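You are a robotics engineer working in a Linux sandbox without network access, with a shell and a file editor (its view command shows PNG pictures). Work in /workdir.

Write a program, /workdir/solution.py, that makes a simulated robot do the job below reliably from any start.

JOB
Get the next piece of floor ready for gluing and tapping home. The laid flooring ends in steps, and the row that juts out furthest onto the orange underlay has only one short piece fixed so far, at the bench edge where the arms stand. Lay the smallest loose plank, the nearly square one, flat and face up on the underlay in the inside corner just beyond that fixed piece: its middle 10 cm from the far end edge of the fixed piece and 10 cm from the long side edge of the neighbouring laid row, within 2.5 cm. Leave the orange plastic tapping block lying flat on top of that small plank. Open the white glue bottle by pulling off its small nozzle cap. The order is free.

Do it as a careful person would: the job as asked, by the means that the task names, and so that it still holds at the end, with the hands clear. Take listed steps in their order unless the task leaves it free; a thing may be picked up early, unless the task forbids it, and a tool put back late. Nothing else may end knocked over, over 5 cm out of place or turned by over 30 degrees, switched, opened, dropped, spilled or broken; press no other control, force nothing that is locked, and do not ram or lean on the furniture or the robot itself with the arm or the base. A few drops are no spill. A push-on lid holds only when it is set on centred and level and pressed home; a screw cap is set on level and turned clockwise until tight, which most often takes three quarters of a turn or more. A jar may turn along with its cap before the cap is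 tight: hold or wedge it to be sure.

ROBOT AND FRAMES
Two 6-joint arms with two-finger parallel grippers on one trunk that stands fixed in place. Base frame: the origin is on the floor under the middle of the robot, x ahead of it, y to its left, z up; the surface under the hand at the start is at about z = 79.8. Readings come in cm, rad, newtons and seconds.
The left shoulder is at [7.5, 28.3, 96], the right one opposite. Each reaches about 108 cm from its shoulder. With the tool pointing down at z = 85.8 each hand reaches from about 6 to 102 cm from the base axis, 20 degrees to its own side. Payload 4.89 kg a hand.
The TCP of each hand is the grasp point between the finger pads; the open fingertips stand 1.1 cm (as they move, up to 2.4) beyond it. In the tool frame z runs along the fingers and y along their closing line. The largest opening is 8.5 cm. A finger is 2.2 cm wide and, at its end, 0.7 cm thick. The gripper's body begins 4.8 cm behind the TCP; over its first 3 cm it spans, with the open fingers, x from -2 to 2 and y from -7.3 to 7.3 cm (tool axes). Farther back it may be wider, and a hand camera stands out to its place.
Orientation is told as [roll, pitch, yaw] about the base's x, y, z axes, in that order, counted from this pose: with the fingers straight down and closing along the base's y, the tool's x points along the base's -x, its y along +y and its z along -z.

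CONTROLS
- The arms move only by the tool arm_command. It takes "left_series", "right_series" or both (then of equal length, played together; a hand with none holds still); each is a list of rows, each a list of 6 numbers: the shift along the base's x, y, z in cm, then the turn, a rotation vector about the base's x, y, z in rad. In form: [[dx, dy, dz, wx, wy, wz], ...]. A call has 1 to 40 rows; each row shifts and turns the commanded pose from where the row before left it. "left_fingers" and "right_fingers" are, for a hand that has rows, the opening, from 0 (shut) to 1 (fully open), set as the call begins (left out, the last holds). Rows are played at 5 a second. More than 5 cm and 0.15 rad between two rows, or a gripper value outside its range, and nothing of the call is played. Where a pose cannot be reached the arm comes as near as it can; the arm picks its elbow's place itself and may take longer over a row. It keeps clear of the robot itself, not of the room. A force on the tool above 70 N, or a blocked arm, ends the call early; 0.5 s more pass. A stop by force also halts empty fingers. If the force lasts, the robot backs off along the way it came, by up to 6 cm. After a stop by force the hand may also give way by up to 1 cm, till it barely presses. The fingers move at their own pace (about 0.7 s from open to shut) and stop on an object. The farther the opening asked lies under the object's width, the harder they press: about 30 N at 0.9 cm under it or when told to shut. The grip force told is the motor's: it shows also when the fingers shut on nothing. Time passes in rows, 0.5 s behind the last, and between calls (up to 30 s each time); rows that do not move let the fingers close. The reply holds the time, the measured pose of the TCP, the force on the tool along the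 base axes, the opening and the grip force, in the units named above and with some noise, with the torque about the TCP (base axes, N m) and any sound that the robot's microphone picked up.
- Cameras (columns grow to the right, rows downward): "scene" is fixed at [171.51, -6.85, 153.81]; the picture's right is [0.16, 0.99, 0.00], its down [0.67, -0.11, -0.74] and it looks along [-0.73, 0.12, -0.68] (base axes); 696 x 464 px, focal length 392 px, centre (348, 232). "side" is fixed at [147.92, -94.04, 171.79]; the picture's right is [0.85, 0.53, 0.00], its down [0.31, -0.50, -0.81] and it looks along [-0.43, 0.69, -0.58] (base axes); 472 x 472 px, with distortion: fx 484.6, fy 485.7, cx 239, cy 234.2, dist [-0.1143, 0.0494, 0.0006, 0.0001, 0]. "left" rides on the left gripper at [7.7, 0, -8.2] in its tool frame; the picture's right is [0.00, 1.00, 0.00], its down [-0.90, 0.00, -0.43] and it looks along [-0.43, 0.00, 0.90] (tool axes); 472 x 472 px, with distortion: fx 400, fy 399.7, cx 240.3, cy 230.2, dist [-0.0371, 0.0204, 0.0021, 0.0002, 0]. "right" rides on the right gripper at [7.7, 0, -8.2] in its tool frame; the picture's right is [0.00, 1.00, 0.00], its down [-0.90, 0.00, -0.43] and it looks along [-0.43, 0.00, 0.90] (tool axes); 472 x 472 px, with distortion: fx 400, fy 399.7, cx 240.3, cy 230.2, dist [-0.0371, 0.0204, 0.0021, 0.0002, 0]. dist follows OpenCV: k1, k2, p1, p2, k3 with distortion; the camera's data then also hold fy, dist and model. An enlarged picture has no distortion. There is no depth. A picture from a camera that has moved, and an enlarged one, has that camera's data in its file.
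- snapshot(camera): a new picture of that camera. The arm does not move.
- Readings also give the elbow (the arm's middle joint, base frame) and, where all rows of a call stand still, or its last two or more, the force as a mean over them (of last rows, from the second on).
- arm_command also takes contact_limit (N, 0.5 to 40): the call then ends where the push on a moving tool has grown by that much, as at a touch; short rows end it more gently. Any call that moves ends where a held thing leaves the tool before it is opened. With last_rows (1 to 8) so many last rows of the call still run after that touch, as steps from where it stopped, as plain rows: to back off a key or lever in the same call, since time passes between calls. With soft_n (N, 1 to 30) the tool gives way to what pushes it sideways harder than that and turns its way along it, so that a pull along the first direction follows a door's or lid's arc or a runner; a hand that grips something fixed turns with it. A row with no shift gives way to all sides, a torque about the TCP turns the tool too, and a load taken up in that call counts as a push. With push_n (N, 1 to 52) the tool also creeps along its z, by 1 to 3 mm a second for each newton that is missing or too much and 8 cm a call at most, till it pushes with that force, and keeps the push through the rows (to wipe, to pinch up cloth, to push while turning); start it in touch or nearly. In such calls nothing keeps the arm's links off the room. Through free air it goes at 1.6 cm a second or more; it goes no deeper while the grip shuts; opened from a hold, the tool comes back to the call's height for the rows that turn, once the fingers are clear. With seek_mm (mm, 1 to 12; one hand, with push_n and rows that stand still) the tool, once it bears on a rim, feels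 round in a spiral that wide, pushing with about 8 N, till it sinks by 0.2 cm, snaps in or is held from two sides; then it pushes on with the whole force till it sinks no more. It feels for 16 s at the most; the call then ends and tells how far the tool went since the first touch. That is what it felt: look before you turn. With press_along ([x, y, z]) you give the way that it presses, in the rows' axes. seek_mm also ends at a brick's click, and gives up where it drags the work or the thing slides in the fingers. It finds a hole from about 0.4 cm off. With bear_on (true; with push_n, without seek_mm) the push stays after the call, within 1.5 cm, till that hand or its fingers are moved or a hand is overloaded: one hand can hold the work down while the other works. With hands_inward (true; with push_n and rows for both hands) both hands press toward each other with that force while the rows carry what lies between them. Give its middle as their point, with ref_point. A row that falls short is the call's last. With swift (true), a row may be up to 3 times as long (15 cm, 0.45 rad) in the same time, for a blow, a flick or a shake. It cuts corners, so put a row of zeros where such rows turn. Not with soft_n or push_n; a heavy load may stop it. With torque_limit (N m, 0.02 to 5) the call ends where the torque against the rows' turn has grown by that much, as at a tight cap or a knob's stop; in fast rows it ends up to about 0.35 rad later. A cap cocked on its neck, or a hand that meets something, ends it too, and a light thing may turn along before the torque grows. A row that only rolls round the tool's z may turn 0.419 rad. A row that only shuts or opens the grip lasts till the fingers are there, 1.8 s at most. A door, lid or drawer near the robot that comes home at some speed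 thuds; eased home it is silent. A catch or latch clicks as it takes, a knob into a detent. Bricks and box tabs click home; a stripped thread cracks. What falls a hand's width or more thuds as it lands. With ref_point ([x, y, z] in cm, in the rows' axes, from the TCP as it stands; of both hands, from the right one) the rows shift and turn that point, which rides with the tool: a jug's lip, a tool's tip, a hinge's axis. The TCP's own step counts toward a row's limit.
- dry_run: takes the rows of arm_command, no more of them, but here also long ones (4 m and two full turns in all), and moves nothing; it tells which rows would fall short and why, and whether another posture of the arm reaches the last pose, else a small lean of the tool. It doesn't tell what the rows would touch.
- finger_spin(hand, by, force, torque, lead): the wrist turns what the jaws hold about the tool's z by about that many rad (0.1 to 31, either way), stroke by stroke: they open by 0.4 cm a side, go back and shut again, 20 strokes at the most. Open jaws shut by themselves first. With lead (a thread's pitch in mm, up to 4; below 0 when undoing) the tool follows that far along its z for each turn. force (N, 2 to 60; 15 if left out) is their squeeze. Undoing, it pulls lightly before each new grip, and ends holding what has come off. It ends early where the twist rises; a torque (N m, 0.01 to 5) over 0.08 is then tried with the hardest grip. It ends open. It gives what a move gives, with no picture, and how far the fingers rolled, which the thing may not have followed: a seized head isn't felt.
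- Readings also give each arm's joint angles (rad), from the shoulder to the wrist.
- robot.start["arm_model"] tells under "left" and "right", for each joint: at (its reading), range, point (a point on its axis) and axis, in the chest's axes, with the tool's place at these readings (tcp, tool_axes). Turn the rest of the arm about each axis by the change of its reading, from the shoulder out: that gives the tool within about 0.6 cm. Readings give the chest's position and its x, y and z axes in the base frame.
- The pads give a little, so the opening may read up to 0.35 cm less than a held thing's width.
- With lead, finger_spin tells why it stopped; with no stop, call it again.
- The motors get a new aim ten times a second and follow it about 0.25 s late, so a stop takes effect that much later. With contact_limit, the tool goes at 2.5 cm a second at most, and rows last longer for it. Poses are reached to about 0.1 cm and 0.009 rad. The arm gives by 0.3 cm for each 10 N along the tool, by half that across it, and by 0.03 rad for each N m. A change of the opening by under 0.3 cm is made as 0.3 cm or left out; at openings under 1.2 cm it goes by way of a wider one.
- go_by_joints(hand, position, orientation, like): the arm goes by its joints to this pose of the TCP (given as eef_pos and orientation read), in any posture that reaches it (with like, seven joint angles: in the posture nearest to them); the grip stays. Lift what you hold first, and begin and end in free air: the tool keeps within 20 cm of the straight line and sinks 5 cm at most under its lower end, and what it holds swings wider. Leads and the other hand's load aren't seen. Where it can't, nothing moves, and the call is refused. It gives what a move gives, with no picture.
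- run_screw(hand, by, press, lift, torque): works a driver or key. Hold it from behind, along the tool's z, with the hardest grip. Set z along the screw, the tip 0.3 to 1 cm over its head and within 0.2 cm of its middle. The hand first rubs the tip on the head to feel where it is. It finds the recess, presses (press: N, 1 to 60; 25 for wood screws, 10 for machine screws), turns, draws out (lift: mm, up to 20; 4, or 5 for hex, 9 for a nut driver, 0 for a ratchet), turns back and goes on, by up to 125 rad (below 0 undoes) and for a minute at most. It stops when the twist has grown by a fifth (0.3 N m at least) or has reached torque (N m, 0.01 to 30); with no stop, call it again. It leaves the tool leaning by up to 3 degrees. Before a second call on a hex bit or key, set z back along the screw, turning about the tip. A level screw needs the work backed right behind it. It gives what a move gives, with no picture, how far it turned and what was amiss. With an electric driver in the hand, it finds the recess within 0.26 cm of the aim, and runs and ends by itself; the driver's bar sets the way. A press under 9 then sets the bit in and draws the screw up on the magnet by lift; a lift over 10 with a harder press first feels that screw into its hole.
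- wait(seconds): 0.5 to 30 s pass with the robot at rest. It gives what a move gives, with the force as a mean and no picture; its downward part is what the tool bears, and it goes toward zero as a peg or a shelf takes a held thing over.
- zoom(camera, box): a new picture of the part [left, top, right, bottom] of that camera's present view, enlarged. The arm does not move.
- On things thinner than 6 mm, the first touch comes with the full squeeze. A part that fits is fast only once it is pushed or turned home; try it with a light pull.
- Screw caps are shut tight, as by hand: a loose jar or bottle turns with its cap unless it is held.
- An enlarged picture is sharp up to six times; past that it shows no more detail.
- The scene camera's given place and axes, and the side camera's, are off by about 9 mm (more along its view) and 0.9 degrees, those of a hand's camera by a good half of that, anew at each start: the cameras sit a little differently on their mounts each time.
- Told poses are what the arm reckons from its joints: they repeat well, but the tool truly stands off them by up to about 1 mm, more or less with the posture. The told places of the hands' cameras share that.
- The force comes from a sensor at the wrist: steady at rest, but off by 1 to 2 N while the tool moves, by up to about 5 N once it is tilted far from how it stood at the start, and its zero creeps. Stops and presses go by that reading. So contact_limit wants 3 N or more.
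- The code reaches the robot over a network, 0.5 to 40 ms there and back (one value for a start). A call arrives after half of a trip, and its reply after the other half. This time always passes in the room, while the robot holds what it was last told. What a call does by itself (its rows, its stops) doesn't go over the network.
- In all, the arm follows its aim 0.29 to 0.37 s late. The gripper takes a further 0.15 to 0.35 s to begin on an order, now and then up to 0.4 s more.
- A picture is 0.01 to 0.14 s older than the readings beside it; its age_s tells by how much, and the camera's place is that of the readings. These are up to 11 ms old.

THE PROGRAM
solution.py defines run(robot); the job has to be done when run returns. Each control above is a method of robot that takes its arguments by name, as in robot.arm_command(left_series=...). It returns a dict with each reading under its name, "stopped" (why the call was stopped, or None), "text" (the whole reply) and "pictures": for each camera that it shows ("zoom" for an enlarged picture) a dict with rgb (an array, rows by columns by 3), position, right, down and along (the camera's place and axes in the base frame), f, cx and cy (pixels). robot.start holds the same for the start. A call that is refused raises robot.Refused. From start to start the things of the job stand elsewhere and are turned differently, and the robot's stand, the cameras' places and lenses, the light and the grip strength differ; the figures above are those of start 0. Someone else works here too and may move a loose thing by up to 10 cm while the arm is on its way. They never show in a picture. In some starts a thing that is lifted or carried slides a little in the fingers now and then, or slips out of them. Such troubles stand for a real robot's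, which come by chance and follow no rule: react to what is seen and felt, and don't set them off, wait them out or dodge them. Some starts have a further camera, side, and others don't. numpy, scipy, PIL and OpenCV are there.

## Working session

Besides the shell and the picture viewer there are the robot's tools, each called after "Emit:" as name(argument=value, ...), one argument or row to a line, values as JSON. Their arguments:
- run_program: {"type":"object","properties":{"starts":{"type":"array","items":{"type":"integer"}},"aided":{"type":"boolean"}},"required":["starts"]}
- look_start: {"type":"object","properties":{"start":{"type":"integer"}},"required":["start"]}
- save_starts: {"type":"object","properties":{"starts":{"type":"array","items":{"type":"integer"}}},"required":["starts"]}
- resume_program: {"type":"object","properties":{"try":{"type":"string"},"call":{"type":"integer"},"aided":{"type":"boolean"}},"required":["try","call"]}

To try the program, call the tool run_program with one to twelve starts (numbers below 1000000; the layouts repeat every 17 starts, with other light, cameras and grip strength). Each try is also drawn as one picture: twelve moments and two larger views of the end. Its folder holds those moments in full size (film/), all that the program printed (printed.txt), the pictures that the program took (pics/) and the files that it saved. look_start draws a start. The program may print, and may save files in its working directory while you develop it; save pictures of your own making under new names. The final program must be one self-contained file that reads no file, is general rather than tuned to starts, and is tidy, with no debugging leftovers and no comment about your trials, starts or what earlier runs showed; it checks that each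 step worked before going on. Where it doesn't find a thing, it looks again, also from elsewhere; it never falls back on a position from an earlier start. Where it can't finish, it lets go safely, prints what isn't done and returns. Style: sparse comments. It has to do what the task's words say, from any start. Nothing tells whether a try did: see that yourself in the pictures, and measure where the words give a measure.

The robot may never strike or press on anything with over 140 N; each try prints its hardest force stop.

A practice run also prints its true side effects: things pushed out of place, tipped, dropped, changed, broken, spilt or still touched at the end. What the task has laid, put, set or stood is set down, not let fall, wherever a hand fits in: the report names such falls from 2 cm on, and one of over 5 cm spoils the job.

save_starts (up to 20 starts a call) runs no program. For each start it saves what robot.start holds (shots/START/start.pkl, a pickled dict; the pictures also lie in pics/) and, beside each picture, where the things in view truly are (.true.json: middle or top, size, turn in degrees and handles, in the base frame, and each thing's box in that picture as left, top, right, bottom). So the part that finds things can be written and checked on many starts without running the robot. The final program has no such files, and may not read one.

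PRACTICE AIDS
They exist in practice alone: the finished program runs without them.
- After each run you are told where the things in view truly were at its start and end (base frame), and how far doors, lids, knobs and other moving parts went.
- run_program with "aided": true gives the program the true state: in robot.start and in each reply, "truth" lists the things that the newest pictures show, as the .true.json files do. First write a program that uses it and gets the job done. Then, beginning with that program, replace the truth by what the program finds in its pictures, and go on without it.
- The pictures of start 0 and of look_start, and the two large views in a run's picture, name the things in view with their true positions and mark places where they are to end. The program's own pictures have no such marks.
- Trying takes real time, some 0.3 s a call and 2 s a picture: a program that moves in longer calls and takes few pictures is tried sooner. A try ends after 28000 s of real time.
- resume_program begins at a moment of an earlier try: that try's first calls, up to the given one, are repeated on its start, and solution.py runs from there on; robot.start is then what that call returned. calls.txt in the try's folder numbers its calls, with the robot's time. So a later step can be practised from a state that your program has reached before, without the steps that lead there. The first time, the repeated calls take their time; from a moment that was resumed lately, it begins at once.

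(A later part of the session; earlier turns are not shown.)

Emit:
run_program(
  starts=[1011,1008],
  aided=true,
)

```text
start 1011: the program ran to its end; ended at 303 s after 162 calls; force stops 0; side effects: none; picture: runs/028_start1011/film.png
truly, at the start (base frame, cm): short plank middle [30.3, 11.2, 79.0], turned 180.0 degrees; next row top [89.8, -6.0, 78.3], turned -90.0 degrees; tapping block middle [46.1, -50.3, 81.3], turned 157.0 degrees; floor glue bottle middle [70.0, 12.8, 81.3], turned -73.0 degrees; full plank middle [65.5, 34.2, 82.0], turned -82.0 degrees; full plank middle [65.1, 33.3, 80.5], turned -83.0 degrees; full plank middle [64.7, 32.4, 79.0], turned -84.0 degrees; nozzle cap middle [80.7, 16.1, 81.3], turned -73.0 degrees; claw hammer middle [100.9, 1.2, 79.7], turned 155.0 degrees
truly, at the end (base frame, cm): short plank middle [32.0, 11.2, 79.0], turned -180.0 degrees; next row top [89.8, -6.0, 78.3], turned -90.0 degrees; tapping block middle [46.1, -50.3, 81.3], turned 157.0 degrees; floor glue bottle middle [70.0, 12.8, 81.3], turned -73.0 degrees; full plank middle [64.7, 32.4, 79.0], turned -84.0 degrees; full plank middle [65.1, 33.3, 80.5], turned -83.0 degrees; full plank middle [65.5, 34.2, 82.0], turned -82.0 degrees; nozzle cap middle [80.7, 16.1, 81.3], turned -73.0 degrees
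-0.3 [80.4  80.62 18.13 18.4 ] [18.13 19.  ] [81.4  1. ]
-0.15 [80.62 80.83 18.16 19.76] [18.14 19.02] [81.4  1. ]
0 [80.72 80.96 17.67 18.81] [17.67 19.71] [81.3  0. ]
0.15 [80.92 81.14 17.66 19.73] [17.65 20.25] [81.4  1. ]
0.3 [81.02 81.22 17.65 19.73] [17.66 19.65] [81.4  1. ]
0.45 [81.2  81.42 17.64 19.45] [17.69 19.15] [81.4  1. ]
0.6 the plank is not held

start 1008: the program ran to its end; ended at 313 s after 162 calls; force stops 0; side effects: none; picture: runs/028_start1008/film.png
truly, at the start (base frame, cm): short plank middle [30.3, 16.2, 79.0], turned 180.0 degrees; next row top [89.8, -1.0, 78.3], turned -90.0 degrees; tapping block middle [44.3, -40.9, 81.3], turned 3.0 degrees; floor glue bottle middle [70.0, 17.8, 81.3], turned -73.0 degrees; full plank middle [65.5, 39.2, 82.0], turned -82.0 degrees; full plank middle [65.1, 38.3, 80.5], turned -83.0 degrees; full plank middle [64.7, 37.4, 79.0], turned -84.0 degrees; nozzle cap middle [80.7, 21.1, 81.3], turned -73.0 degrees; claw hammer middle [100.9, 6.2, 79.7], turned 155.0 degrees
truly, at the end (base frame, cm): short plank middle [31.3, 16.2, 79.0], turned -180.0 degrees; next row top [89.8, -1.0, 78.3], turned -90.0 degrees; tapping block middle [44.3, -40.9, 81.3], turned 3.0 degrees; floor glue bottle middle [70.0, 17.8, 81.3], turned -73.0 degrees; full plank middle [64.7, 37.4, 79.0], turned -84.0 degrees; full plank middle [65.1, 38.3, 80.5], turned -83.0 degrees; full plank middle [65.5, 39.2, 82.0], turned -82.0 degrees; nozzle cap middle [80.7, 21.1, 81.3], turned -73.0 degrees
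-0.3 [80.38 80.63 18.05 20.1 ] [18.06 18.  ] [81.4  1. ]
-0.15 [80.57 80.8  18.08 19.1 ] [18.03 18.53] [81.4  1. ]
0 [80.76 81.04 17.59 18.92] [17.59 19.25] [81.4  1. ]
0.15 [80.94 81.12 17.58 19.61] [17.58 18.37] [81.4  1. ]
0.3 [81.   81.24 17.57 20.28] [17.58 19.53] [81.4  1. ]
0.45 [81.15 81.35 17.59 20.28] [17.59 18.38] [81.4  1. ]
0.6 the plank is not held
```

```bash
cd /workdir && cat w/build.sh && wc -l w/p1_vision.py w/p2_motion.py w/p3_job.py && cat w/p3_job.py
```

```text
#!/bin/bash
cd /workdir
if [ "$1" = final ]; then cat w/p1_vision.py w/p2_motion.py w/p3_job.py > solution.py; else cat w/p1_vision.py w/p2_motion.py w/p3_job.py w/dev.py $1 > solution.py; fi
python3 -c "import ast;ast.parse(open('solution.py').read())" && wc -l solution.py
  339 w/p1_vision.py
  265 w/p2_motion.py
  283 w/p3_job.py
  887 total


# ---------------------------------------------------------------- the job

GOAL, BLOCK_ASIDE = (10.0, 10.0), (-6.0, -18.0)  # from the inside corner
PINCH_OPENING, PINCH_FORCE, PINCH_SPAN = 5.9, 20.0, 17.6
# For each hand: where along the plank it meets the end, its pitch, and its TCP's height over its lowest point.
PINCH = {'left': (9.3, 0.245, 2.12), 'right': (-8.95, -0.035, 1.92)}
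FINGER_ROOM = 1.5
LOW_LIFT, HIGH_LIFT, BLOCK_LIFT = 2.3, 7.0, 3.2
# Half sizes of the plank with its tongue, and of the fingers at its ends.
PLANK_AREA = [(7.75, 6.5)]
PINCHED_AREA = PLANK_AREA + [(11.0, 4.5)]
# Ways to hold the bottle (along it, roll, pitch) and the cap (pitch); the later ones reach farther.
BOTTLE_HOLDS = [(-5.0, 0.0, -0.17), (-7.0, 0.15, -0.3), (-8.5, 0.28, -0.42)]
CAP_PITCHES = (0.21, 0.0, -0.2)
CAP_WIDTH, CAP_PULL, CAP_LOOK_Z = 1.6, 4.5, 89.0
# The openings at which a thing counts as held; a block that lies tilted is wider.
GRIP_WIDTHS = {BLOCK.name: (5.5, 7.0), BOTTLE.name: (5.6, 6.6), 'cap': (1.1, 2.1)}
TRIES = 10

Step = namedtuple('Step', 'name is_done do')


def outline_points(length, width, place):
    return placed(subdivide(sides(rectangle(length, width)), 0.7)[0][:, 0], place)


def clearance(route, area, obstacles):
    """The least gap between the obstacles' points and an area that is moved along a route of places."""
    places = np.concatenate([np.linspace(start, end, 16) for start, end in zip(route, route[1:])])
    return min((abs(relative(obstacles, place))[:, None] - area).max(axis=2).min() for place in places)


def plan_route(start, goal, obstacles):
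    """The pinched plank's best route over one waypoint, and its clearance."""
    routes = [np.array([start, start + (goal - start) * (u, v, 0.5), goal])
              for u in np.linspace(0, 1, 13) for v in np.linspace(0, 1, 9)]

    def merit(route):
        length = sum(map(distance_between, route, route[1:]))
        return min(clearance(route, PINCHED_AREA, obstacles), 2.5) - 0.02 * length

    best = max(routes, key=merit)
    return best, clearance(best, PINCHED_AREA, obstacles)


class Job:
    def __init__(self, robot):
        self.arms = Arms(robot)
        self.eyes = Eyes(self.arms)
        self.corner = self.plank = None
        self.cap_pulled = False

    def from_corner(self, point):
        if self.corner is None:
            self.corner = self.eyes.locate('left', STEP)
        return np.r_[placed(point, self.corner)[:2], self.corner[2]]

    def check_grip(self, hand, name):
        least, most = GRIP_WIDTHS[name]
        if not (least < self.arms.opening(hand) < most and self.arms.grips(hand)):
            raise Trouble(f'the {name} is not held')

    # The plank is wider than a hand opens. Pinched end to end between both hands, it is lifted
    # over the fixed piece; once it is past that, fingertips on its face slide it into place.

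    def find_plank(self):
        goal = self.from_corner(GOAL)
        place = self.eyes.locate('left', PLANK)
        place[2] = goal[2] + wrap(place[2] - goal[2], np.pi)
        self.plank = place
        return place

    def plank_is_laid(self):
        place, goal = self.find_plank(), self.from_corner(GOAL)
        return distance_between(place, goal) < 1.5 and abs(place[2] - goal[2]) < 0.12

    def lay_plank(self):
        if relative(self.plank, self.corner)[0] < PLANK_SIZE[0] / 2 - 0.3:
            self.carry_plank(*self.clear_route())
            self.find_plank()
        self.slide_plank()

    def block_points(self):
        return outline_points(*BLOCK_SIZE[:2], self.eyes.last_seen('right', BLOCK))

    def move_block_aside(self):
        self.eyes.locate('right', BLOCK)
        self.move_block(self.from_corner(BLOCK_ASIDE))
        self.find_plank()

    def clear_route(self):
        """The route and the lift for the plank; the block is moved if it is in the way."""
        goal = self.from_corner(np.add(GOAL, (FINGER_ROOM, 0)))
        bottle = outline_points(BOTTLE_LENGTH, 2 * BOTTLE_RADIUS, self.eyes.last_seen('left', BOTTLE))
        route, gap = plan_route(self.eyes.places[PLANK.name], goal, np.r_[bottle, self.block_points()])
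        if gap < 1.2 and clearance(route, PINCHED_AREA, self.block_points()) < 2.5:
            self.move_block_aside()
            route, gap = plan_route(self.eyes.places[PLANK.name], goal, bottle)
        return route, LOW_LIFT if gap > 0.5 else HIGH_LIFT

    def pinch_plank(self, place):
        arms = self.arms
        down = {hand: pose_at(place, along + 1.2 * np.sign(along), UNDERLAY_Z + height, pitch=pitch)
                for hand, (along, pitch, height) in PINCH.items()}
        arms.park('right')
        for hand in HANDS:
            arms.set_opening(hand, PINCH_OPENING)
        arms.go({'left': at_height(down['left'], HOVER_Z)})
        arms.go({'right': at_height(down['right'], HOVER_Z + 4) - (0, 22, 0, 0, 0, 0)})
        arms.go({'right': at_height(down['right'], HOVER_Z)})
        arms.go({hand: at_height(pose, pose[2] + 5.2) for hand, pose in down.items()}, BRISK)
        arms.lower(HANDS)
        arms.shift(HANDS, 0.35 * UP)
        rests_on_fixed_piece = relative(place, self.corner)[1] < ROW_WIDTH + PLANK_SIZE[1] / 2
        if rests_on_fixed_piece:
            for hand in HANDS:
                arms.lower([hand])
                arms.shift([hand], 0.35 * UP)
        elif arms.pose('right')[2] > down['right'][2] + 1.15:
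            raise Trouble('the fingers did not get down beside the plank')
        if not arms.spread(-2.4, contact_limit=8):
            raise Trouble('the plank is not between the hands')
        arms.play({hand: still(6) for hand in HANDS}, push_n=PINCH_FORCE, hands_inward=True)
        self.check_pinch()

    def check_pinch(self):
        if self.arms.squeeze() < 8 or abs(np.linalg.norm(self.arms.span()) - PINCH_SPAN) > 1.2:
            raise Trouble('the plank is not held')

    def carry_plank(self, route, lift):
        arms = self.arms
        self.pinch_plank(route[0])
        arms.shift(HANDS, lift * UP, 2 * GENTLE)
        self.check_pinch()
        for start, end in zip(route, route[1:]):
            legs = int(distance_between(start, end) / 6) + 1
            change = (end - start) / legs
            for _ in range(legs):
                rows = steady_rows(np.r_[change[:2], 0], SLOW, change[2])
                arms.play({hand: rows for hand in HANDS}, ref_point=(arms.span() / 2).tolist())
                self.eyes.places[PLANK.name] = self.eyes.places[PLANK.name] + change
                self.check_pinch()
        arms.let_go()

    def slide_plank(self):
        arms, goal = self.arms, self.from_corner(GOAL)
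        if clearance([self.eyes.places[PLANK.name], goal], PLANK_AREA, self.block_points()) < 0.5:
            self.move_block_aside()
        place = self.eyes.places[PLANK.name]
        arms.park('right')
        arms.set_opening('left', PINCH_OPENING)
        arms.go({'left': pose_at(place, 0, HOVER_Z)})
        arms.go({'left': pose_at(place, 0, HOVER_Z - 5)}, BRISK)
        arms.lower(['left'])
        if not -0.5 < arms.pose('left')[2] - fingertip(PINCH_OPENING) - FLOORING_Z < 2:
            raise Trouble('the plank is not under the fingers')
        change = goal - place
        arms.play({'left': np.r_[still(5), steady_rows(np.r_[change[:2], 0], GENTLE, change[2])]}, push_n=8)
        self.eyes.places[PLANK.name] = goal
        arms.rise('left')

    # The block is taken across its width by the right hand.

    def block_is_on_plank(self):
        plank = self.find_plank() if self.plank is None else self.plank
        corners = placed(rectangle(*BLOCK_SIZE[:2]), self.eyes.locate('right', BLOCK))
        return bool((abs(relative(corners, plank)) < np.array(PLANK_SIZE[:2]) / 2 + 0.2).all())

    def put_block_on_plank(self):
        self.move_block(self.plank)

    def move_block(self, target):
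        arms, place = self.arms, self.eyes.places[BLOCK.name]
        over = pose_at(np.r_[place[:2], wrap(place[2], np.pi)], 0, HOVER_Z)
        arms.go({'right': over})
        arms.go({'right': at_height(over, HOVER_Z - 6)}, BRISK)
        arms.lower(['right'])
        ground = arms.pose('right')[2] - FINGER_TIP
        if ground > FLOORING_Z + 0.8:
            raise Trouble('the fingers did not get down beside the block')
        arms.shift(['right'], 1.2 * UP)
        arms.set_opening('right', 0)
        self.check_grip('right', BLOCK.name)
        try:
            arms.shift(['right'], (FLOORING_Z + BLOCK_LIFT - ground) * UP, 2 * GENTLE)
            self.check_grip('right', BLOCK.name)
            arms.go({'right': pose_at(np.r_[target[:2], wrap(target[2], np.pi)], 0, arms.pose('right')[2])}, SLOW)
            self.check_grip('right', BLOCK.name)
        finally:
            self.eyes.places[BLOCK.name] = arms.pose('right')[[0, 1, 5]]
        arms.let_go()

    # The right hand holds the bottle where it lies, while the left one pulls the cap off.

    def cap_is_off(self):
        return self.cap_pulled and not self.look_at_cap(self.go_over_cap())[1]

    def go_over_cap(self):
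        place = self.eyes.locate('left', BOTTLE)
        for pitch in CAP_PITCHES:
            over = pose_at(place, CAP_MIDDLE, CAP_LOOK_Z, pitch=pitch)
            if self.arms.reaches('left', over, pose_at(place, CAP_MIDDLE + CAP_PULL + 0.5, BOTTLE_Z + 5, pitch=pitch)):
                self.arms.go({'left': over})
                return place
        raise Trouble('the cap is out of reach')

    def look_at_cap(self, place):
        """The bottle's place by a look from over its neck, and whether the cap is on."""
        view = self.eyes.view('left')
        fit = refine(view, BOTTLE, place, BOTTLE_Z, (14, 8, 4))
        if fit.score < 0.85:
            raise Trouble('the bottle is not where it was seen')
        return fit.place, support(view, *bottle_outline(view, fit.place, CAP_PROFILE)) > 0.4

    def hold_bottle(self, place):
        arms = self.arms
        holds = [pose_at(place, along, BOTTLE_Z + 0.25, roll, pitch) for along, roll, pitch in BOTTLE_HOLDS]
        hold = next((pose for pose in holds if arms.reaches('right', at_height(pose, HOVER_Z), pose)), None)
        if hold is None:
            raise Trouble('the bottle is out of reach')
        backward = np.r_[-tool_axes(hold)[:, 2], 0, 0, 0]
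        arms.go({'right': hold + 10.5 * backward})
        arms.go({'right': hold + 5 * backward}, BRISK)
        if arms.shift(['right'], -5 * backward[:3], GENTLE, contact_limit=TOUCH):
            raise Trouble('the fingers did not get down beside the bottle')
        arms.set_opening('right', 2 * BOTTLE_RADIUS - 0.8)
        self.check_grip('right', BOTTLE.name)

    def pull_cap(self):
        arms = self.arms
        place = self.go_over_cap()
        self.hold_bottle(place)
        place = self.look_at_cap(place)[0]
        pitch = arms.pose('left')[4]
        arms.set_opening('left', CAP_WIDTH + 2.6)
        arms.go({'left': pose_at(place, CAP_MIDDLE + 0.2 + 1.3 * np.sin(pitch), BOTTLE_Z + 4.8, pitch=pitch)}, SLOW)
        if arms.lower(['left'], 3.5):
            raise Trouble('the fingers did not get down beside the cap')
        arms.set_opening('left', 0)
        self.check_grip('left', 'cap')
        self.cap_pulled = True
        arms.shift(['left'], CAP_PULL * heading(place[2]), GENTLE)
        self.check_grip('left', 'cap')
        arms.set_opening('right', FULL_OPENING)
        arms.let_go()

    def work_through(self, steps, confirmed):
        """Works till looks confirm every step; any work may undo a step, so all are then checked anew."""
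        tries = Counter()
        while pending := [step for step in steps if step not in confirmed and tries[step] <= TRIES]:
            step = pending[0]
            try:
                if step.is_done():
                    confirmed.add(step)
                    continue
                if tries[step] < TRIES:
                    confirmed.clear()
                    step.do()
            except Trouble as trouble:
                print(f'Trying to {step.name}: {trouble}.')
            tries[step] += 1
            self.arms.let_go()


def run(robot):
    job = Job(robot)
    steps = [Step('lay the small plank in the corner', job.plank_is_laid, job.lay_plank),
             Step('leave the block on the plank', job.block_is_on_plank, job.put_block_on_plank),
             Step('pull the cap off the glue bottle', job.cap_is_off, job.pull_cap)]
    confirmed = set()
    try:
        job.arms.let_go()
        job.eyes.survey([PLANK, BLOCK, BOTTLE, STEP])
        job.work_through(steps, confirmed)
        job.arms.park('right')
        job.arms.park('left')
    except Trouble as trouble:
        print(f'Stopping: {trouble}.')
        job.arms.let_go()
    missing = [step.name for step in steps if step not in confirmed]
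    print('Not done: ' + '; '.join(missing) + '.' if missing else 'Done.')
```

```bash
cd /workdir && cat w/p2_motion.py
```

```text
# ---------------------------------------------------------------- moving

HANDS = ('left', 'right')
OTHER = {'left': 'right', 'right': 'left'}
PARKED = {'left': np.array([45, 48, 108, 0, 0, 0.0]), 'right': np.array([35, -35, 108, 0, 0, 0.0])}
HOVER_Z = 92.0
FULL_OPENING = 8.5
FAST, BRISK, SLOW, GENTLE = 3.5, 2.0, 1.0, 0.3  # cm a row
TOUCH = 5.0  # N


class Trouble(Exception):
    """Something did not go as it should."""


def tool_axes(pose):
    return turn('xyz', pose[3:]) @ TOOL_DOWN


def fingertip(opening):
    """How far the fingertips stand beyond the TCP."""
    return np.interp(opening, (1.6, 4.0, 5.9, 7.3, FULL_OPENING), (2.42, 2.25, 1.92, 1.55, FINGER_TIP))


def pose_at(place, along, z, roll=0.0, pitch=0.0):
    """A pose on a thing's axis, with the fingers closing across it."""
    return np.r_[placed((along, 0), place, z), roll, pitch, place[2]]


def at_height(pose, z):
    return np.r_[pose[:2], z, pose[3:]]


def rows_between(start, end, count):
    poses = np.linspace(start, end, count + 1)
    turns = Rotation.from_euler('xyz', poses[:, 3:])
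    return np.c_[np.diff(poses[:, :3], axis=0), (turns[1:] * turns[:-1].inv()).as_rotvec()]


def steady_rows(shift, step, yaw=0.0):
    count = int(max(np.linalg.norm(shift) / step, abs(yaw) / 0.03)) + 1
    return np.tile(np.r_[shift, 0, 0, yaw] / count, (count, 1))


def still(count):
    return np.zeros((count, 6))


class Arms:
    """Moves the hands. A pose is the TCP's (x, y, z, roll, pitch, yaw)."""

    def __init__(self, robot):
        self.robot, self.reading = robot, robot.start

    def pose(self, hand):
        return np.r_[self.reading[f'{hand}_eef_pos'], self.reading[f'{hand}_orientation']]

    def opening(self, hand):
        return self.reading[f'{hand}_opening']

    def grips(self, hand):
        return self.opening(hand) > 0.5 and self.reading[f'{hand}_finger_force'] > 8

    def span(self):
        return (self.pose('left') - self.pose('right'))[:3]

    def squeeze(self):
        """The force with which the hands press toward each other."""
        outward = self.span() / np.linalg.norm(self.span())
        return min(outward @ self.reading['left_ft_force'], -outward @ self.reading['right_ft_force'])

    def play(self, rows, **options):
        """Plays each hand's rows; tells why they were stopped, if they were."""
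        for first in range(0, max(map(len, rows.values())), 40):
            series = {f'{hand}_series': rows[hand][first:first + 40].tolist() for hand in rows}
            try:
                self.reading = self.robot.arm_command(**series, **options)
            except self.robot.Refused as refusal:
                raise Trouble(f'a move was refused: {refusal}') from refusal
            if self.reading['stopped']:
                break
        return self.reading['stopped']

    def go(self, poses, step=FAST):
        """Takes the hands through free air to their poses, and lets them come to rest."""
        changes = np.array([pose - self.pose(hand) for hand, pose in poses.items()])
        count = int(max(np.linalg.norm(changes[:, :3], axis=1).max() / step,
                        abs(changes[:, 3:]).sum(axis=1).max() / 0.12)) + 1
        stopped = self.play({hand: np.r_[rows_between(self.pose(hand), pose, count), still(2)]
                             for hand, pose in poses.items()})
        if stopped:
            raise Trouble(f'a move was cut short: {stopped}')
        if any(np.linalg.norm((pose - self.pose(hand))[:3]) > 0.6 for hand, pose in poses.items()):
            raise Trouble('a pose is out of reach')

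    def shift(self, hands, shift, step=SLOW, **options):
        return self.play({hand: steady_rows(shift, step) for hand in hands}, **options)

    def spread(self, distance, **options):
        """Moves each hand away from the other."""
        level = self.span() * (1, 1, 0)
        rows = steady_rows(distance * level / np.linalg.norm(level), GENTLE)
        return self.play({'left': rows, 'right': -rows}, **options)

    def lower(self, hands, depth=None):
        """Lowers the hands by depth, or else to the underlay at most; tells whether they touched something."""
        if depth is None:
            depth = min(self.pose(hand)[2] - fingertip(self.opening(hand)) for hand in hands) - UNDERLAY_Z + 0.6
        return bool(self.shift(hands, -depth * UP, GENTLE, contact_limit=TOUCH))

    def rise(self, hand):
        height = HOVER_Z - self.pose(hand)[2]
        if height > 1:
            self.shift([hand], height * UP, BRISK)

    def set_opening(self, hand, opening):
        if abs(opening - self.opening(hand)) > 0.2:
            self.play({hand: still(4)}, **{f'{hand}_fingers': min(opening / FULL_OPENING, 1.0)})

    def park(self, hand):
        self.rise(hand)
        if np.linalg.norm(self.pose(hand) - PARKED[hand]) > 1:
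            self.go({hand: PARKED[hand]})

    def reaches(self, hand, *poses):
        """Whether the hand can go through these poses, one after the other."""
        path = [self.pose(hand), *poses]
        rows = np.concatenate([rows_between(a, b, 4) for a, b in zip(path, path[1:])])
        return 'fall short' not in self.robot.dry_run(**{f'{hand}_series': rows.tolist()})['text']

    def let_go(self):
        """Sets down whatever is held, and leaves both hands open above the bench."""
        if self.squeeze() > 8:
            self.lower(HANDS)
            self.spread(0.6)
        for hand in HANDS:
            if self.grips(hand):
                self.lower([hand])
            self.set_opening(hand, min(self.opening(hand) + 2.6, FULL_OPENING))
        for hand in HANDS:
            self.rise(hand)
            self.set_opening(hand, FULL_OPENING)


# ---------------------------------------------------------------- looking

CAMERA_PLACE, CAMERA_AXIS = np.array([7.7, 0, -8.2]), np.array([-0.43, 0, 0.90])
# Points of the bench that the hands look at together; between them they cover the reach.
SURVEY = [{'left': (42, 24), 'right': (40, -45)}, {'left': (76, 18), 'right': (40, -15)},
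          {'left': (50, 0), 'right': (60, -40)}]
# Distance, pitch and yaw of the looks at one thing, in the order they are tried.
CLOSE_LOOKS = [(28, 0.3, 0.0), (38, 0.3, 0.0), (32, 0.05, 0.5), (32, 0.4, -0.5)]


def looking_pose(point, distance, pitch, yaw):
    pose = np.array([point[0], point[1], FLOORING_Z, 0, pitch, yaw])
    pose[:3] -= tool_axes(pose) @ (CAMERA_PLACE + distance * CAMERA_AXIS)
    return pose


def distance_between(a, b):
    return np.linalg.norm(a[:2] - b[:2])


class Eyes:
    """Finds things with the hand cameras, and keeps where each was last seen."""

    def __init__(self, arms):
        self.arms = arms
        self.mounts, self.places = {}, {}

    def snapshot(self, hand):
        picture = self.arms.robot.snapshot(camera=hand)['pictures'][hand]
        return picture, self.arms.pose(hand), self.arms.opening(hand)

    def view(self, hand, shot=None):
        picture, pose, opening = shot or self.snapshot(hand)
        view = View(picture, self.mounts[hand])
        inner, tip = opening / 2 - 0.15, fingertip(opening) + 0.2
        finger = np.array([(x, inner + y, z) for x in (-1.3, 1.3)
                           for y, z in ((0, tip), (1.2, tip), (2.4, tip - 1.8), (3.9, -4.8), (0, -4.8))])
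        for side in (1, -1):
            view.hide(pose[:3] + finger * (1, side, 1) @ tool_axes(pose).T)
        return view

    def calibrate(self, hand, shots):
        _, pose, opening = shots[-1]
        mount, quality = calibrate_mount([shot[0] for shot in shots], pose[:3], tool_axes(pose), opening)
        self.mounts[hand] = mount if quality > 0.8 else np.zeros(4)

    def survey(self, shapes, pitch=0.25):
        """Looks the bench over from high up."""
        shots = {hand: [] for hand in HANDS}
        for points in SURVEY:
            self.arms.go({hand: looking_pose(points[hand], 50, pitch, 0) for hand in HANDS})
            for hand in HANDS:
                shots[hand].append(self.snapshot(hand))
        for hand in HANDS:
            if hand not in self.mounts:
                self.calibrate(hand, shots[hand])
        by_view = [self.sightings(self.view(hand, shot), shapes, points[hand], 32)
                   for hand in HANDS for shot, points in zip(shots[hand], SURVEY)]
        for shape, sightings in zip(shapes, zip(*by_view)):
            best = max(sightings, key=lambda sighting: sighting.score)
            if best.score > shape.sure - 0.15:
                self.places[shape.name] = best.place

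    def sightings(self, view, shapes, centre, radius):
        """One for each shape. The block is sought first, as it may lie over the others' edges."""
        block = self.best(view, BLOCK, centre, radius)
        if block.score > BLOCK.sure:
            corners = rectangle(BLOCK_SIZE[0] + 1, BLOCK_SIZE[1] + 1)
            view.hide(np.concatenate([placed(corners, block.place, z) for z in (FLOORING_Z, BLOCK.heights[0])]), 0.7)
        return [block if shape.name == BLOCK.name else self.best(view, shape, centre, radius) for shape in shapes]

    def best(self, view, shape, centre, radius):
        best = Sighting(None, 0.0)
        for z, lead_needed in zip(shape.heights, (0, 0.07)):
            found = next((s for s in search(view, shape, z, centre, radius) if self.possible(shape, s.place)), None)
            if found:
                fit = refine(view, shape, found.place, z)
                score = (2 * found.score + fit.score) / 3
                if score > best.score + lead_needed:
                    best = Sighting(fit.place, score)
        return best

    def possible(self, shape, place):
        """Keeps the small plank from being taken for the fixed piece."""
        if shape.name != STEP.name or PLANK.name not in self.places:
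            return True
        return distance_between(placed((-8, 8), place), self.places[PLANK.name]) > 8

    def look_closely(self, hand, shape):
        for look in CLOSE_LOOKS:
            for _ in range(3):
                guess = self.places[shape.name]
                pose = looking_pose(placed(shape.edges.mean(axis=(0, 1)), guess), *look)
                if not self.arms.reaches(hand, pose):
                    break
                self.arms.go({hand: pose})
                headings = shape.headings[abs(wrap(shape.headings - guess[2], np.pi)) < 0.6]
                sighting, = self.sightings(self.view(hand), [shape._replace(headings=headings)], guess, 14)
                if sighting.score < shape.sure:
                    break
                self.places[shape.name] = sighting.place
                if distance_between(sighting.place, guess) < 3:
                    return sighting.place
        return None

    def locate(self, hand, shape):
        """Where the thing lies now, by a close look with this hand."""
        for pitch in (None, 0.25, 0.0):
            if pitch is not None:
                self.survey([shape], pitch)
            self.arms.park(OTHER[hand])
            self.arms.rise(hand)
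            place = self.look_closely(hand, shape) if shape.name in self.places else None
            if place is not None:
                return place
        raise Trouble(f'the {shape.name} is not to be found')

    def last_seen(self, hand, shape):
        return self.places[shape.name] if shape.name in self.places else self.locate(hand, shape)
```

```bash
cd /workdir && cat w/t_pinch.py && cat w/t_pdrop.py && cat w/dev.py && cat w/p1_vision.py
```

```text
def _run(robot):
    job = Job(robot); arms = job.arms
    job.corner = np.array([robot.T['short plank'][0] + 13.5, robot.T['short plank'][1] - 26.2, 0])
    base = dict(PINCH)
    for dz in (-0.3, -0.15, 0, 0.15, 0.3, 0.45, 0.6):
        robot.snapshot(camera='scene')
        t = robot.T['short plank']
        sh = arms.shift
        def shift(hands, s, *a, **k):
            if hands == HANDS and abs(s[2] - 0.35) < 1e-9:
                arms.play({'left': steady_rows((0.35 + dz) * UP, SLOW), 'right': steady_rows(0.35 * UP, SLOW)}); shift.z = arms.pose('left')[2]; return
            return sh(hands, s, *a, **k)
        arms.shift = shift
        try:
            job.pinch_plank(np.array([t[0] - 0.2, t[1], np.radians(wrap(t[3], 180))]))
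            a = (shift.z, arms.pose('left')[2], np.linalg.norm(arms.span()), arms.squeeze())
            arms.shift(HANDS, 2.3 * UP, 2 * GENTLE)
            for s in (1, -1, 1, -1): arms.shift(HANDS, np.array([3.0 * s, 0, 0]))
            robot.T.pop('short plank'); robot.snapshot(camera='scene')
            print(dz, np.array(a), np.array([np.linalg.norm(arms.span()), arms.squeeze()]), robot.T['short plank'][[2, 4]])
        except Trouble as e: print(dz, e)
        del arms.shift
        arms.let_go()

_st = {'n': 0, 'at': None}
_cp = Job.check_pinch
def _check(self):
    if _st['at'] is None:
        _st['at'] = 4 + int(abs(self.corner[0] * 99971 + self.corner[1] * 7919)) % 3
    _st['n'] += 1
    if _st['n'] == _st['at']:
        self.arms.spread(0.9)
        _w('   DROP leg', _st['at'])
    _cp(self)
Job.check_pinch = _check


# dev logging
import traceback
_run = run
_log = []
def _w(*a): _log.append(' '.join(str(x) for x in a))
np.set_printoptions(precision=2, suppress=True, linewidth=200)

class _Spy:
    def __init__(s, r): s.r = r; s.start = r.start; s.n = 0; s.T = {}; s.t = 0; s.Refused = r.Refused; s.note(r.start)
    def note(s, out):
        for t in out.get('truth') or []:
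            if t['name'] in ('short plank', 'tapping block', 'floor glue bottle', 'nozzle cap'):
                v = np.r_[t['centre'], t['yaw'], t['tilt']]
                o = s.T.get(t['name'])
                if o is None or np.linalg.norm(v[:3] - o[:3]) > 0.25 or abs(wrap(v[3] - o[3], 360)) > 2 or abs(v[4]-o[4])>1:
                    _w('   TRUTH', t['name'], v); s.T[t['name']] = v
    def __getattr__(s, name):
        def f(**k):
            out = getattr(s.r, name)(**k); s.n += 1
            if name == 'arm_command':
                hs = [h for h in ('left', 'right') if h + '_series' in k]
                o = {a: b for a, b in k.items() if not a.endswith('series') and a != 'ref_point'}
                _w(s.n, 't', out['t'], o or '', *[f"{h[0].upper()} {np.array(out[h+'_eef_pos'])} {np.array(out[h+'_orientation'])} F{np.array(out[h+'_ft_force'])} Tz{out[h+'_wrist_torque'][2]} o{out[h+'_opening']}/{out[h+'_finger_force']}" for h in hs],
                   ('STOP ' + out['stopped'][:90]) if out['stopped'] else '', *[l for l in out['text'].split('\n') if l.startswith('heard')])
            elif name == 'dry_run':
                if 'every row is in reach' not in out['text']: _w(s.n, name, out['text'][:300])
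            else: _w(s.n, name, k)
            s.note(out)
            return out
        return f

def _trace(cls, name):
    g = getattr(cls, name)
    def f(self, *a, **k):
        try: out = g(self, *a, **k)
        except Trouble as e: _w('  >', name, 'TROUBLE', e); raise
        _w('  >', name, *[x.name if isinstance(x, Shape) else x for x in a if isinstance(x, (Shape, str))], '' if out is None else str(out).replace('\n', ''))
        return out
    setattr(cls, name, f)
_trace(Eyes, 'locate')
_best = Eyes.best
def _b(self, view, shape, centre, radius):
    out = _best(self, view, shape, centre, radius)
    if radius < 20 or out.score > 0.7: _w('  > best', shape.name, out.place, round(float(out.score), 2))
    return out
Eyes.best = _b
for _n in [n for n in vars(Job) if not n.startswith(('_', 'check', 'from_corner', 'block_points', 'find_plank')) and callable(getattr(Job, n)) and not isinstance(vars(Job)[n], staticmethod)]: _trace(Job, _n)
_cal = calibrate_mount
def calibrate_mount(*a):
    out = _cal(*a); _w('  > mount', out); return out

def run(robot):
    try: _run(_Spy(robot))
    except Exception: _w(traceback.format_exc()); print(traceback.format_exc()[-600:])
    finally: open('log.txt', 'w').write('\n'.join(_log))

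_refine = refine
def refine(view, shape, place, z, reaches=(7, 4, 3)):
    out = _refine(view, shape, place, z, reaches)
    if reaches[0] > 7: _w('  > neck fit', out.place, round(float(out.score), 2))
    return out
"""Lays the small plank in the corner, leaves the tapping block on it and uncaps the glue bottle.

Lengths are in cm and angles in rad. A place on the bench is (x, y, heading).
"""
from collections import Counter, namedtuple

import cv2
import numpy as np
from scipy.optimize import least_squares
from scipy.spatial.transform import Rotation

FLOORING_Z = 79.8
PLANK_SIZE = (15.5, 11.6, 1.5)
BLOCK_SIZE = (12.0, 6.0, 3.0)
UNDERLAY_Z = FLOORING_Z - PLANK_SIZE[2]
ROW_WIDTH, TONGUE = 15.0, 0.4
BOTTLE_RADIUS = 3.05
BOTTLE_Z = UNDERLAY_Z + BOTTLE_RADIUS
# Pieces of the bottle's profile, (along the axis, radius) at either end: body, shoulder, collar, cap.
BOTTLE_PROFILE = [((-11.3, 3.05), (4.8, 3.05)), ((5.5, 2.8), (6.5, 1.85)), ((7.0, 1.95), (8.5, 1.95))]
CAP_PROFILE = [((10.3, 0.7), (12.2, 0.59))]
BOTTLE_LENGTH, CAP_MIDDLE = 25.0, 11.2
FINGER_HALF_WIDTH, FINGER_THICKNESS, FINGER_TIP = 1.08, 0.68, 1.1

UP = np.array([0.0, 0.0, 1.0])
TOOL_DOWN = np.diag([-1.0, 1.0, -1.0])


# ---------------------------------------------------------------- geometry

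def turn(axes, angles):
    return Rotation.from_euler(axes, angles).as_matrix()


def heading(angle):
    return np.array([np.cos(angle), np.sin(angle), 0.0])


def wrap(angle, period=2 * np.pi):
    return (angle + period / 2) % period - period / 2


def placed(points, place, z=0.0):
    """Points (along, across) of a thing that lies at place, in the base frame."""
    points = np.asarray(points, float)
    return (np.array([place[0], place[1], z]) + points[..., :1] * heading(place[2])
            + points[..., 1:2] * heading(place[2] + np.pi / 2))


def relative(points, place):
    return ((np.asarray(points)[..., :2] - place[:2]) @ turn('z', place[2])[:2, :2])


def rectangle(length, width):
    return np.array([(-1, -1), (1, -1), (1, 1), (-1, 1)]) * (length / 2, width / 2)


def sides(corners):
    return np.stack([corners, np.roll(corners, -1, axis=0)], axis=1)


def subdivide(segments, spacing):
    """Cuts segments into short pieces; also tells which segment each piece is from."""
    pieces, owners = [], []
    for index, (a, b) in enumerate(np.asarray(segments, float)):
        points = np.linspace(a, b, max(2, int(np.linalg.norm(b - a) / spacing)) + 1)
        pieces.append(np.stack([points[:-1], points[1:]], axis=1))
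        owners += [index] * (len(points) - 1)
    return np.concatenate(pieces), np.array(owners)


# ---------------------------------------------------------------- pictures

class View:
    """A picture with its camera's geometry; mount (shift, roll) corrects the camera's told place."""

    def __init__(self, picture, mount=np.zeros(4)):
        self.picture = picture
        self.told_axes = np.array([picture['right'], picture['down'], picture['along']], float).T
        rgb = cv2.GaussianBlur(picture['rgb'].astype(np.float32) / 255, (0, 0), 0.8)
        self.lab = cv2.cvtColor(rgb, cv2.COLOR_RGB2Lab)
        self.red = np.log(rgb[..., 0] + 0.05)
        self.clear, self.credit = np.ones_like(self.red), np.zeros_like(self.red)
        self.remount(mount)

    def remount(self, mount):
        self.eye = np.asarray(self.picture['position'], float) + self.told_axes @ mount[:3]
        self.axes = self.told_axes @ turn('z', mount[3])

    def project(self, points):
        p = self.picture
        local = (np.asarray(points, float) - self.eye) @ self.axes
        depth = np.maximum(local[..., 2], 1e-3)
        x, y = np.clip(local[..., 0] / depth, -2, 2), np.clip(local[..., 1] / depth, -2, 2)
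        k1, k2, p1, p2, k3 = p.get('dist', np.zeros(5))
        r2 = x * x + y * y
        gain = 1 + r2 * (k1 + r2 * (k2 + r2 * k3))
        u = x * gain + 2 * p1 * x * y + p2 * (r2 + 2 * x * x)
        v = y * gain + 2 * p2 * x * y + p1 * (r2 + 2 * y * y)
        return np.stack([p['cx'] + p['f'] * u, p['cy'] + p.get('fy', p['f']) * v], axis=-1) - 0.5

    def hide(self, points, credit=0.0):
        """Masks what lies behind the points' hull; an outline that runs there scores credit."""
        hull = cv2.convexHull(self.project(points).astype(np.int32))
        cv2.fillConvexPoly(self.clear, hull, 0.0)
        cv2.fillConvexPoly(self.credit, hull, credit)

    def sample(self, image, pixels):
        """The image's values at a grid of pixels, and where they show the room."""
        pixels = pixels.astype(np.float32)
        values = cv2.remap(image, pixels, None, cv2.INTER_LINEAR, borderMode=cv2.BORDER_REPLICATE)
        return values, cv2.remap(self.clear, pixels, None, cv2.INTER_LINEAR) > 0.99

    def colour(self, points, share=1.0):
        """Median Lab colour of the reddest share of the points in sight; None if none is."""
        values, seen = self.sample(self.lab, self.project(points).reshape(1, -1, 2))
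        values = values[seen]
        if not len(values):
            return None
        return np.median(values[values[:, 1] >= np.quantile(values[:, 1], 1 - share)], axis=0)


def find_edges(view, pieces, owners, reach, image=None):
    """The edge across each piece of an outline, within reach pixels: its pixel, normal and clearness.

    Any change of colour counts; with an image given, only a rise of that image.
    """
    ends = view.project(pieces)
    middles, tangents = ends.mean(axis=1), ends[:, 1] - ends[:, 0]
    normals = np.stack([tangents[:, 1], -tangents[:, 0]], axis=1)
    normals /= np.linalg.norm(normals, axis=1, keepdims=True) + 1e-9
    steps = np.arange(-reach - 1.5, reach + 1.75, 0.5)
    profile, seen = view.sample(view.lab if image is None else image,
                                middles[:, None] + steps[None, :, None] * normals[:, None])
    change = profile[:, 6:] - profile[:, :-6]
    strength = np.linalg.norm(change, axis=2) / 5 if image is None else np.maximum(change, 0) / 0.15
    strength = strength * (seen[:, 6:] & seen[:, :-6])
    share = strength / (strength.max(axis=1, keepdims=True) + 1e-6)
    index = np.arange(len(pieces))
    neighbours = (owners[:, None] == owners) & (abs(index[:, None] - index) <= 3)
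    steps = steps[3:-3]
    best = ((neighbours @ share) * (1 - 0.4 * (steps / reach) ** 2)).argmax(axis=1)
    return middles + steps[best, None] * normals, normals, strength[index, best]


def support(view, pieces, owners, image=None):
    """The share of an outline's pieces in sight that lie on an edge."""
    targets, _, strength = find_edges(view, pieces, owners, 5, image)
    middles = view.project(pieces).mean(axis=1)
    seen = view.sample(view.red, middles[None])[1][0]
    on_edge = (np.linalg.norm(targets - middles, axis=1) < 2.6) & (strength > 0.8)
    return on_edge[seen].mean() if seen.mean() > 0.25 else 0.0


def fit_outline(view, outline, owners, guess, spread, reaches, image=None):
    """Adjusts guess till outline(guess) lies on edges; also gives its support there."""
    guess = values = np.asarray(guess, float)
    for reach in reaches:
        targets, normals, strength = find_edges(view, outline(values), owners, reach, image)
        weights = np.minimum(strength, 1)

        def misses(trial):
            pieces = outline(trial)
            return ((view.project(pieces).mean(axis=1) - targets) * normals).sum(axis=1)

        values = least_squares(lambda trial: np.r_[weights * misses(trial), (trial - guess) / spread],
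                               values, loss='cauchy', f_scale=max(1.0, reach / 4), x_scale=spread).x
    return values, support(view, outline(values), owners, image)


def finger_outline(opening):
    """The fingertips' edges as their own camera sees them, in the tool frame."""
    x, inner, tip = FINGER_HALF_WIDTH, opening / 2, FINGER_TIP
    outer = inner + FINGER_THICKNESS
    one = np.array([[(x, outer, tip - 1.3), (x, outer, tip - 0.4)],
                    [(x - 0.13, outer - 0.15, tip - 0.13), (x - 0.13, inner + 0.15, tip - 0.13)],
                    [(x - 0.5, inner, tip), (0.5 - x, inner, tip)],
                    [(-x, inner, tip - 0.6), (-x, inner, tip - 2.6)]])
    return subdivide(np.concatenate([one[:, ::-1], one * (1, -1, 1)]), 0.08)


def calibrate_mount(pictures, tcp, tool, opening):
    """Finds how a hand camera sits on its mount from where it sees the open fingers.

    The pose is that of the last picture; the others only fill in dark parts of the background.
    """
    view = View(pictures[-1])
    brightest = np.max([View(picture).red for picture in pictures], axis=0)
    pieces, owners = finger_outline(opening)
    pieces = tcp + pieces @ tool.T

    def outline(mount):
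        view.remount(mount)
        return pieces

    def contrast(mount):
        return np.minimum(find_edges(view, outline(mount), owners, 1, brightest)[2], 3).mean()

    shifts = np.arange(-1.8, 1.81, 0.15)
    starts = [np.array([x, y, z, 0]) for x in shifts for y in shifts for z in np.arange(-1.8, 1.81, 0.6)]
    fits = [fit_outline(view, outline, owners, start, np.array([3, 3, 3, 0.03]), (10, 5, 3), brightest)
            for start in sorted(starts, key=contrast)[-5:]]
    return max(fits, key=lambda fit: fit[1])


# ---------------------------------------------------------------- finding things

# edges: its outline, which lies at one of the heights, the likelier first; patches: pairs of areas on it and
# beside it, whose colours looks_right compares; sure: the score from which a close look is believed.
Shape = namedtuple('Shape', 'name edges heights headings patches looks_right sure')
Sighting = namedtuple('Sighting', 'place score')


def hue(lab):
    return np.degrees(np.arctan2(lab[2], lab[1]))


def chroma(lab):
    return np.hypot(lab[1], lab[2])


def profile_edges(profile):
    profile = np.array(profile)
    return np.concatenate([profile, profile * (1, -1)])


def grid(length, width):
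    return np.stack(np.meshgrid(np.linspace(-length / 2, length / 2, 9), np.linspace(-width / 2, width / 2, 7)), -1)


def is_wood_on_underlay(inside, outside):
    return chroma(inside) > 12 and hue(inside) > hue(outside) + 2.5 and inside[1] < outside[1] - 3


def is_orange(inside, outside):
    washed_out = inside[0] > 82
    return washed_out or (chroma(inside) > 15 and 35 < hue(inside) < 80 and inside[0] > 22)


def is_white(inside, outside):
    return inside[0] > 45 and chroma(inside) < 28 and inside[1] < outside[1] - 4


def ring(length, width):
    return subdivide(sides(rectangle(length, width)), 1)[0]


HALF_TURN = np.radians(np.arange(-90, 90, 4))
PLANK = Shape('small plank', sides(rectangle(*PLANK_SIZE[:2])), (FLOORING_Z, FLOORING_Z + 1.2), HALF_TURN,
              [(ring(14, 10), ring(19.5, 15.5))], is_wood_on_underlay, 0.76)
BLOCK = Shape('tapping block', sides(rectangle(*BLOCK_SIZE[:2])),
              (FLOORING_Z + BLOCK_SIZE[2], UNDERLAY_Z + BLOCK_SIZE[2]), HALF_TURN,
              [(grid(10, 4), ring(16, 10))], is_orange, 0.8)
BOTTLE = Shape('glue bottle', profile_edges(BOTTLE_PROFILE), (BOTTLE_Z,), np.r_[HALF_TURN, HALF_TURN + np.pi],
               [(grid(14, 3) - (3, 0), ring(28, 10))], is_white, 0.82)
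# The step in the flooring, from its inside corner: the fixed piece's side, its far end, the neighbouring row.
STEP = Shape('inside corner',
             np.array([[(-12, ROW_WIDTH), (0, ROW_WIDTH)], [(0, ROW_WIDTH), (0, 0)], [(0, 0), (14, 0)]]) + (0, TONGUE),
             (FLOORING_Z,), np.radians(np.arange(-40, 41, 4)),
             [(grid(14, 12) + (-8, 8), grid(10, 2) + (-6, 17.5)), (grid(14, 12) + (-8, 8), grid(3, 12) + (2.5, 8)),
              (grid(14, 6) + (8, -4), grid(12, 2) + (8, 2.5))], is_wood_on_underlay, 0.8)


def matches(view, shape, place, z):
    """Checks the colours; glare pales the underlay, so only the redder half of the surroundings counts."""
    pairs = [(view.colour(placed(inside, place, z)), view.colour(placed(outside, place, z), 0.5))
             for inside, outside in shape.patches]
    verdicts = [shape.looks_right(*pair) for pair in pairs if pair[0] is not None and pair[1] is not None]
    return bool(verdicts) and all(verdicts)


def search(view, shape, z, centre, radius, cell=0.25):
    """The places within radius of centre whose outline best lies on edges, best first."""
    pieces, owners = subdivide(shape.edges, 0.8)
    margin = int(np.linalg.norm(shape.edges, axis=2).max() / cell) + 2
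    half = int(radius / cell)
    offsets = np.arange(-half - margin, half + margin + 1) * cell
    x, y = np.meshgrid(centre[0] + offsets, centre[1] + offsets, indexing='ij')
    pixels = view.project(np.stack([x, y, np.full_like(x, z)], axis=-1))
    (lab, seen), credit = view.sample(view.lab, pixels), view.sample(view.credit, pixels)[0]
    seen = cv2.erode(seen.astype(np.float32), np.ones((3, 3)))
    gx, gy = np.gradient(cv2.GaussianBlur(lab, (0, 0), 0.8), cell, axis=(0, 1))
    xx, xy, yy = (gx * gx).sum(axis=2), (gx * gy).sum(axis=2), (gy * gy).sum(axis=2)
    size = 2 * half + 1
    best, best_heading = np.zeros((size, size), np.float32), np.zeros((size, size))
    edge_maps = {}

    def edges_along(angle):
        degrees = int(round(np.degrees(angle) / 2) * 2) % 180
        if degrees not in edge_maps:
            c, s = np.float32(np.cos(np.radians(degrees))), np.float32(np.sin(np.radians(degrees)))
            across = np.sqrt(abs(xx * s * s - 2 * xy * c * s + yy * c * c))
            along = np.sqrt(abs(xx * c * c + 2 * xy * c * s + yy * s * s))
            clearness = np.clip((across - 2 * along - 2) / 10, 0, 1) * seen
            edge_maps[degrees] = cv2.dilate(np.maximum(clearness, credit), np.ones((2, 2)))
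        return edge_maps[degrees]

    for angle in shape.headings:
        cells = np.round(placed(pieces.mean(axis=1), (0, 0, angle))[:, :2] / cell).astype(int) + margin
        score = np.zeros_like(best)
        for index, (a, b) in enumerate(shape.edges):
            edges = edges_along(angle + np.arctan2(b[1] - a[1], b[0] - a[0]))
            hits = sum(edges[i:i + size, j:j + size] for i, j in cells[owners == index])
            score += np.log(0.1 + 0.9 * hits / np.float32((owners == index).sum()))
        score = np.exp(score / len(shape.edges))
        best_heading[score > best] = angle
        best = np.maximum(best, score)

    peaks = np.argwhere((best == cv2.dilate(best, np.ones((9, 9)))) & (best > 0.3))
    found = []
    for i, j in sorted(peaks, key=lambda peak: -best[tuple(peak)])[:40]:
        place = np.array([x[i + margin, 0], y[0, j + margin], best_heading[i, j]])
        if matches(view, shape, place, z):
            found.append(Sighting(place, float(best[i, j])))
    return found


def bottle_outline(view, place, profile):
    """The silhouette of the lying bottle, which depends on where it is seen from."""
    pieces, owners = subdivide(profile_edges(profile), 0.15)
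    along, radius = pieces[..., :1], pieces[..., 1:]
    slope = np.diff(abs(radius), axis=1) / np.diff(along, axis=1)
    axis, middle = heading(place[2]), np.array([place[0], place[1], BOTTLE_Z])
    eye_along = (view.eye - middle) @ axis
    towards = view.eye - middle - eye_along * axis
    distance = np.linalg.norm(towards)
    cosine = np.clip((abs(radius) + slope * (eye_along - along)) / distance, -1, 1)
    across = radius * np.sqrt(1 - cosine ** 2) * np.cross(towards, axis) + abs(radius) * cosine * towards
    return middle + along * axis + across / distance, owners


def refine(view, shape, place, z, reaches=(7, 4, 3)):
    is_round = shape.name == BOTTLE.name
    pieces, owners = bottle_outline(view, place, BOTTLE_PROFILE) if is_round else subdivide(shape.edges, 0.4)

    def outline(trial):
        return bottle_outline(view, trial, BOTTLE_PROFILE)[0] if is_round else placed(pieces, trial, z)

    return Sighting(*fit_outline(view, outline, owners, place, np.array([0.5, 0.5, 0.05]), reaches))
```

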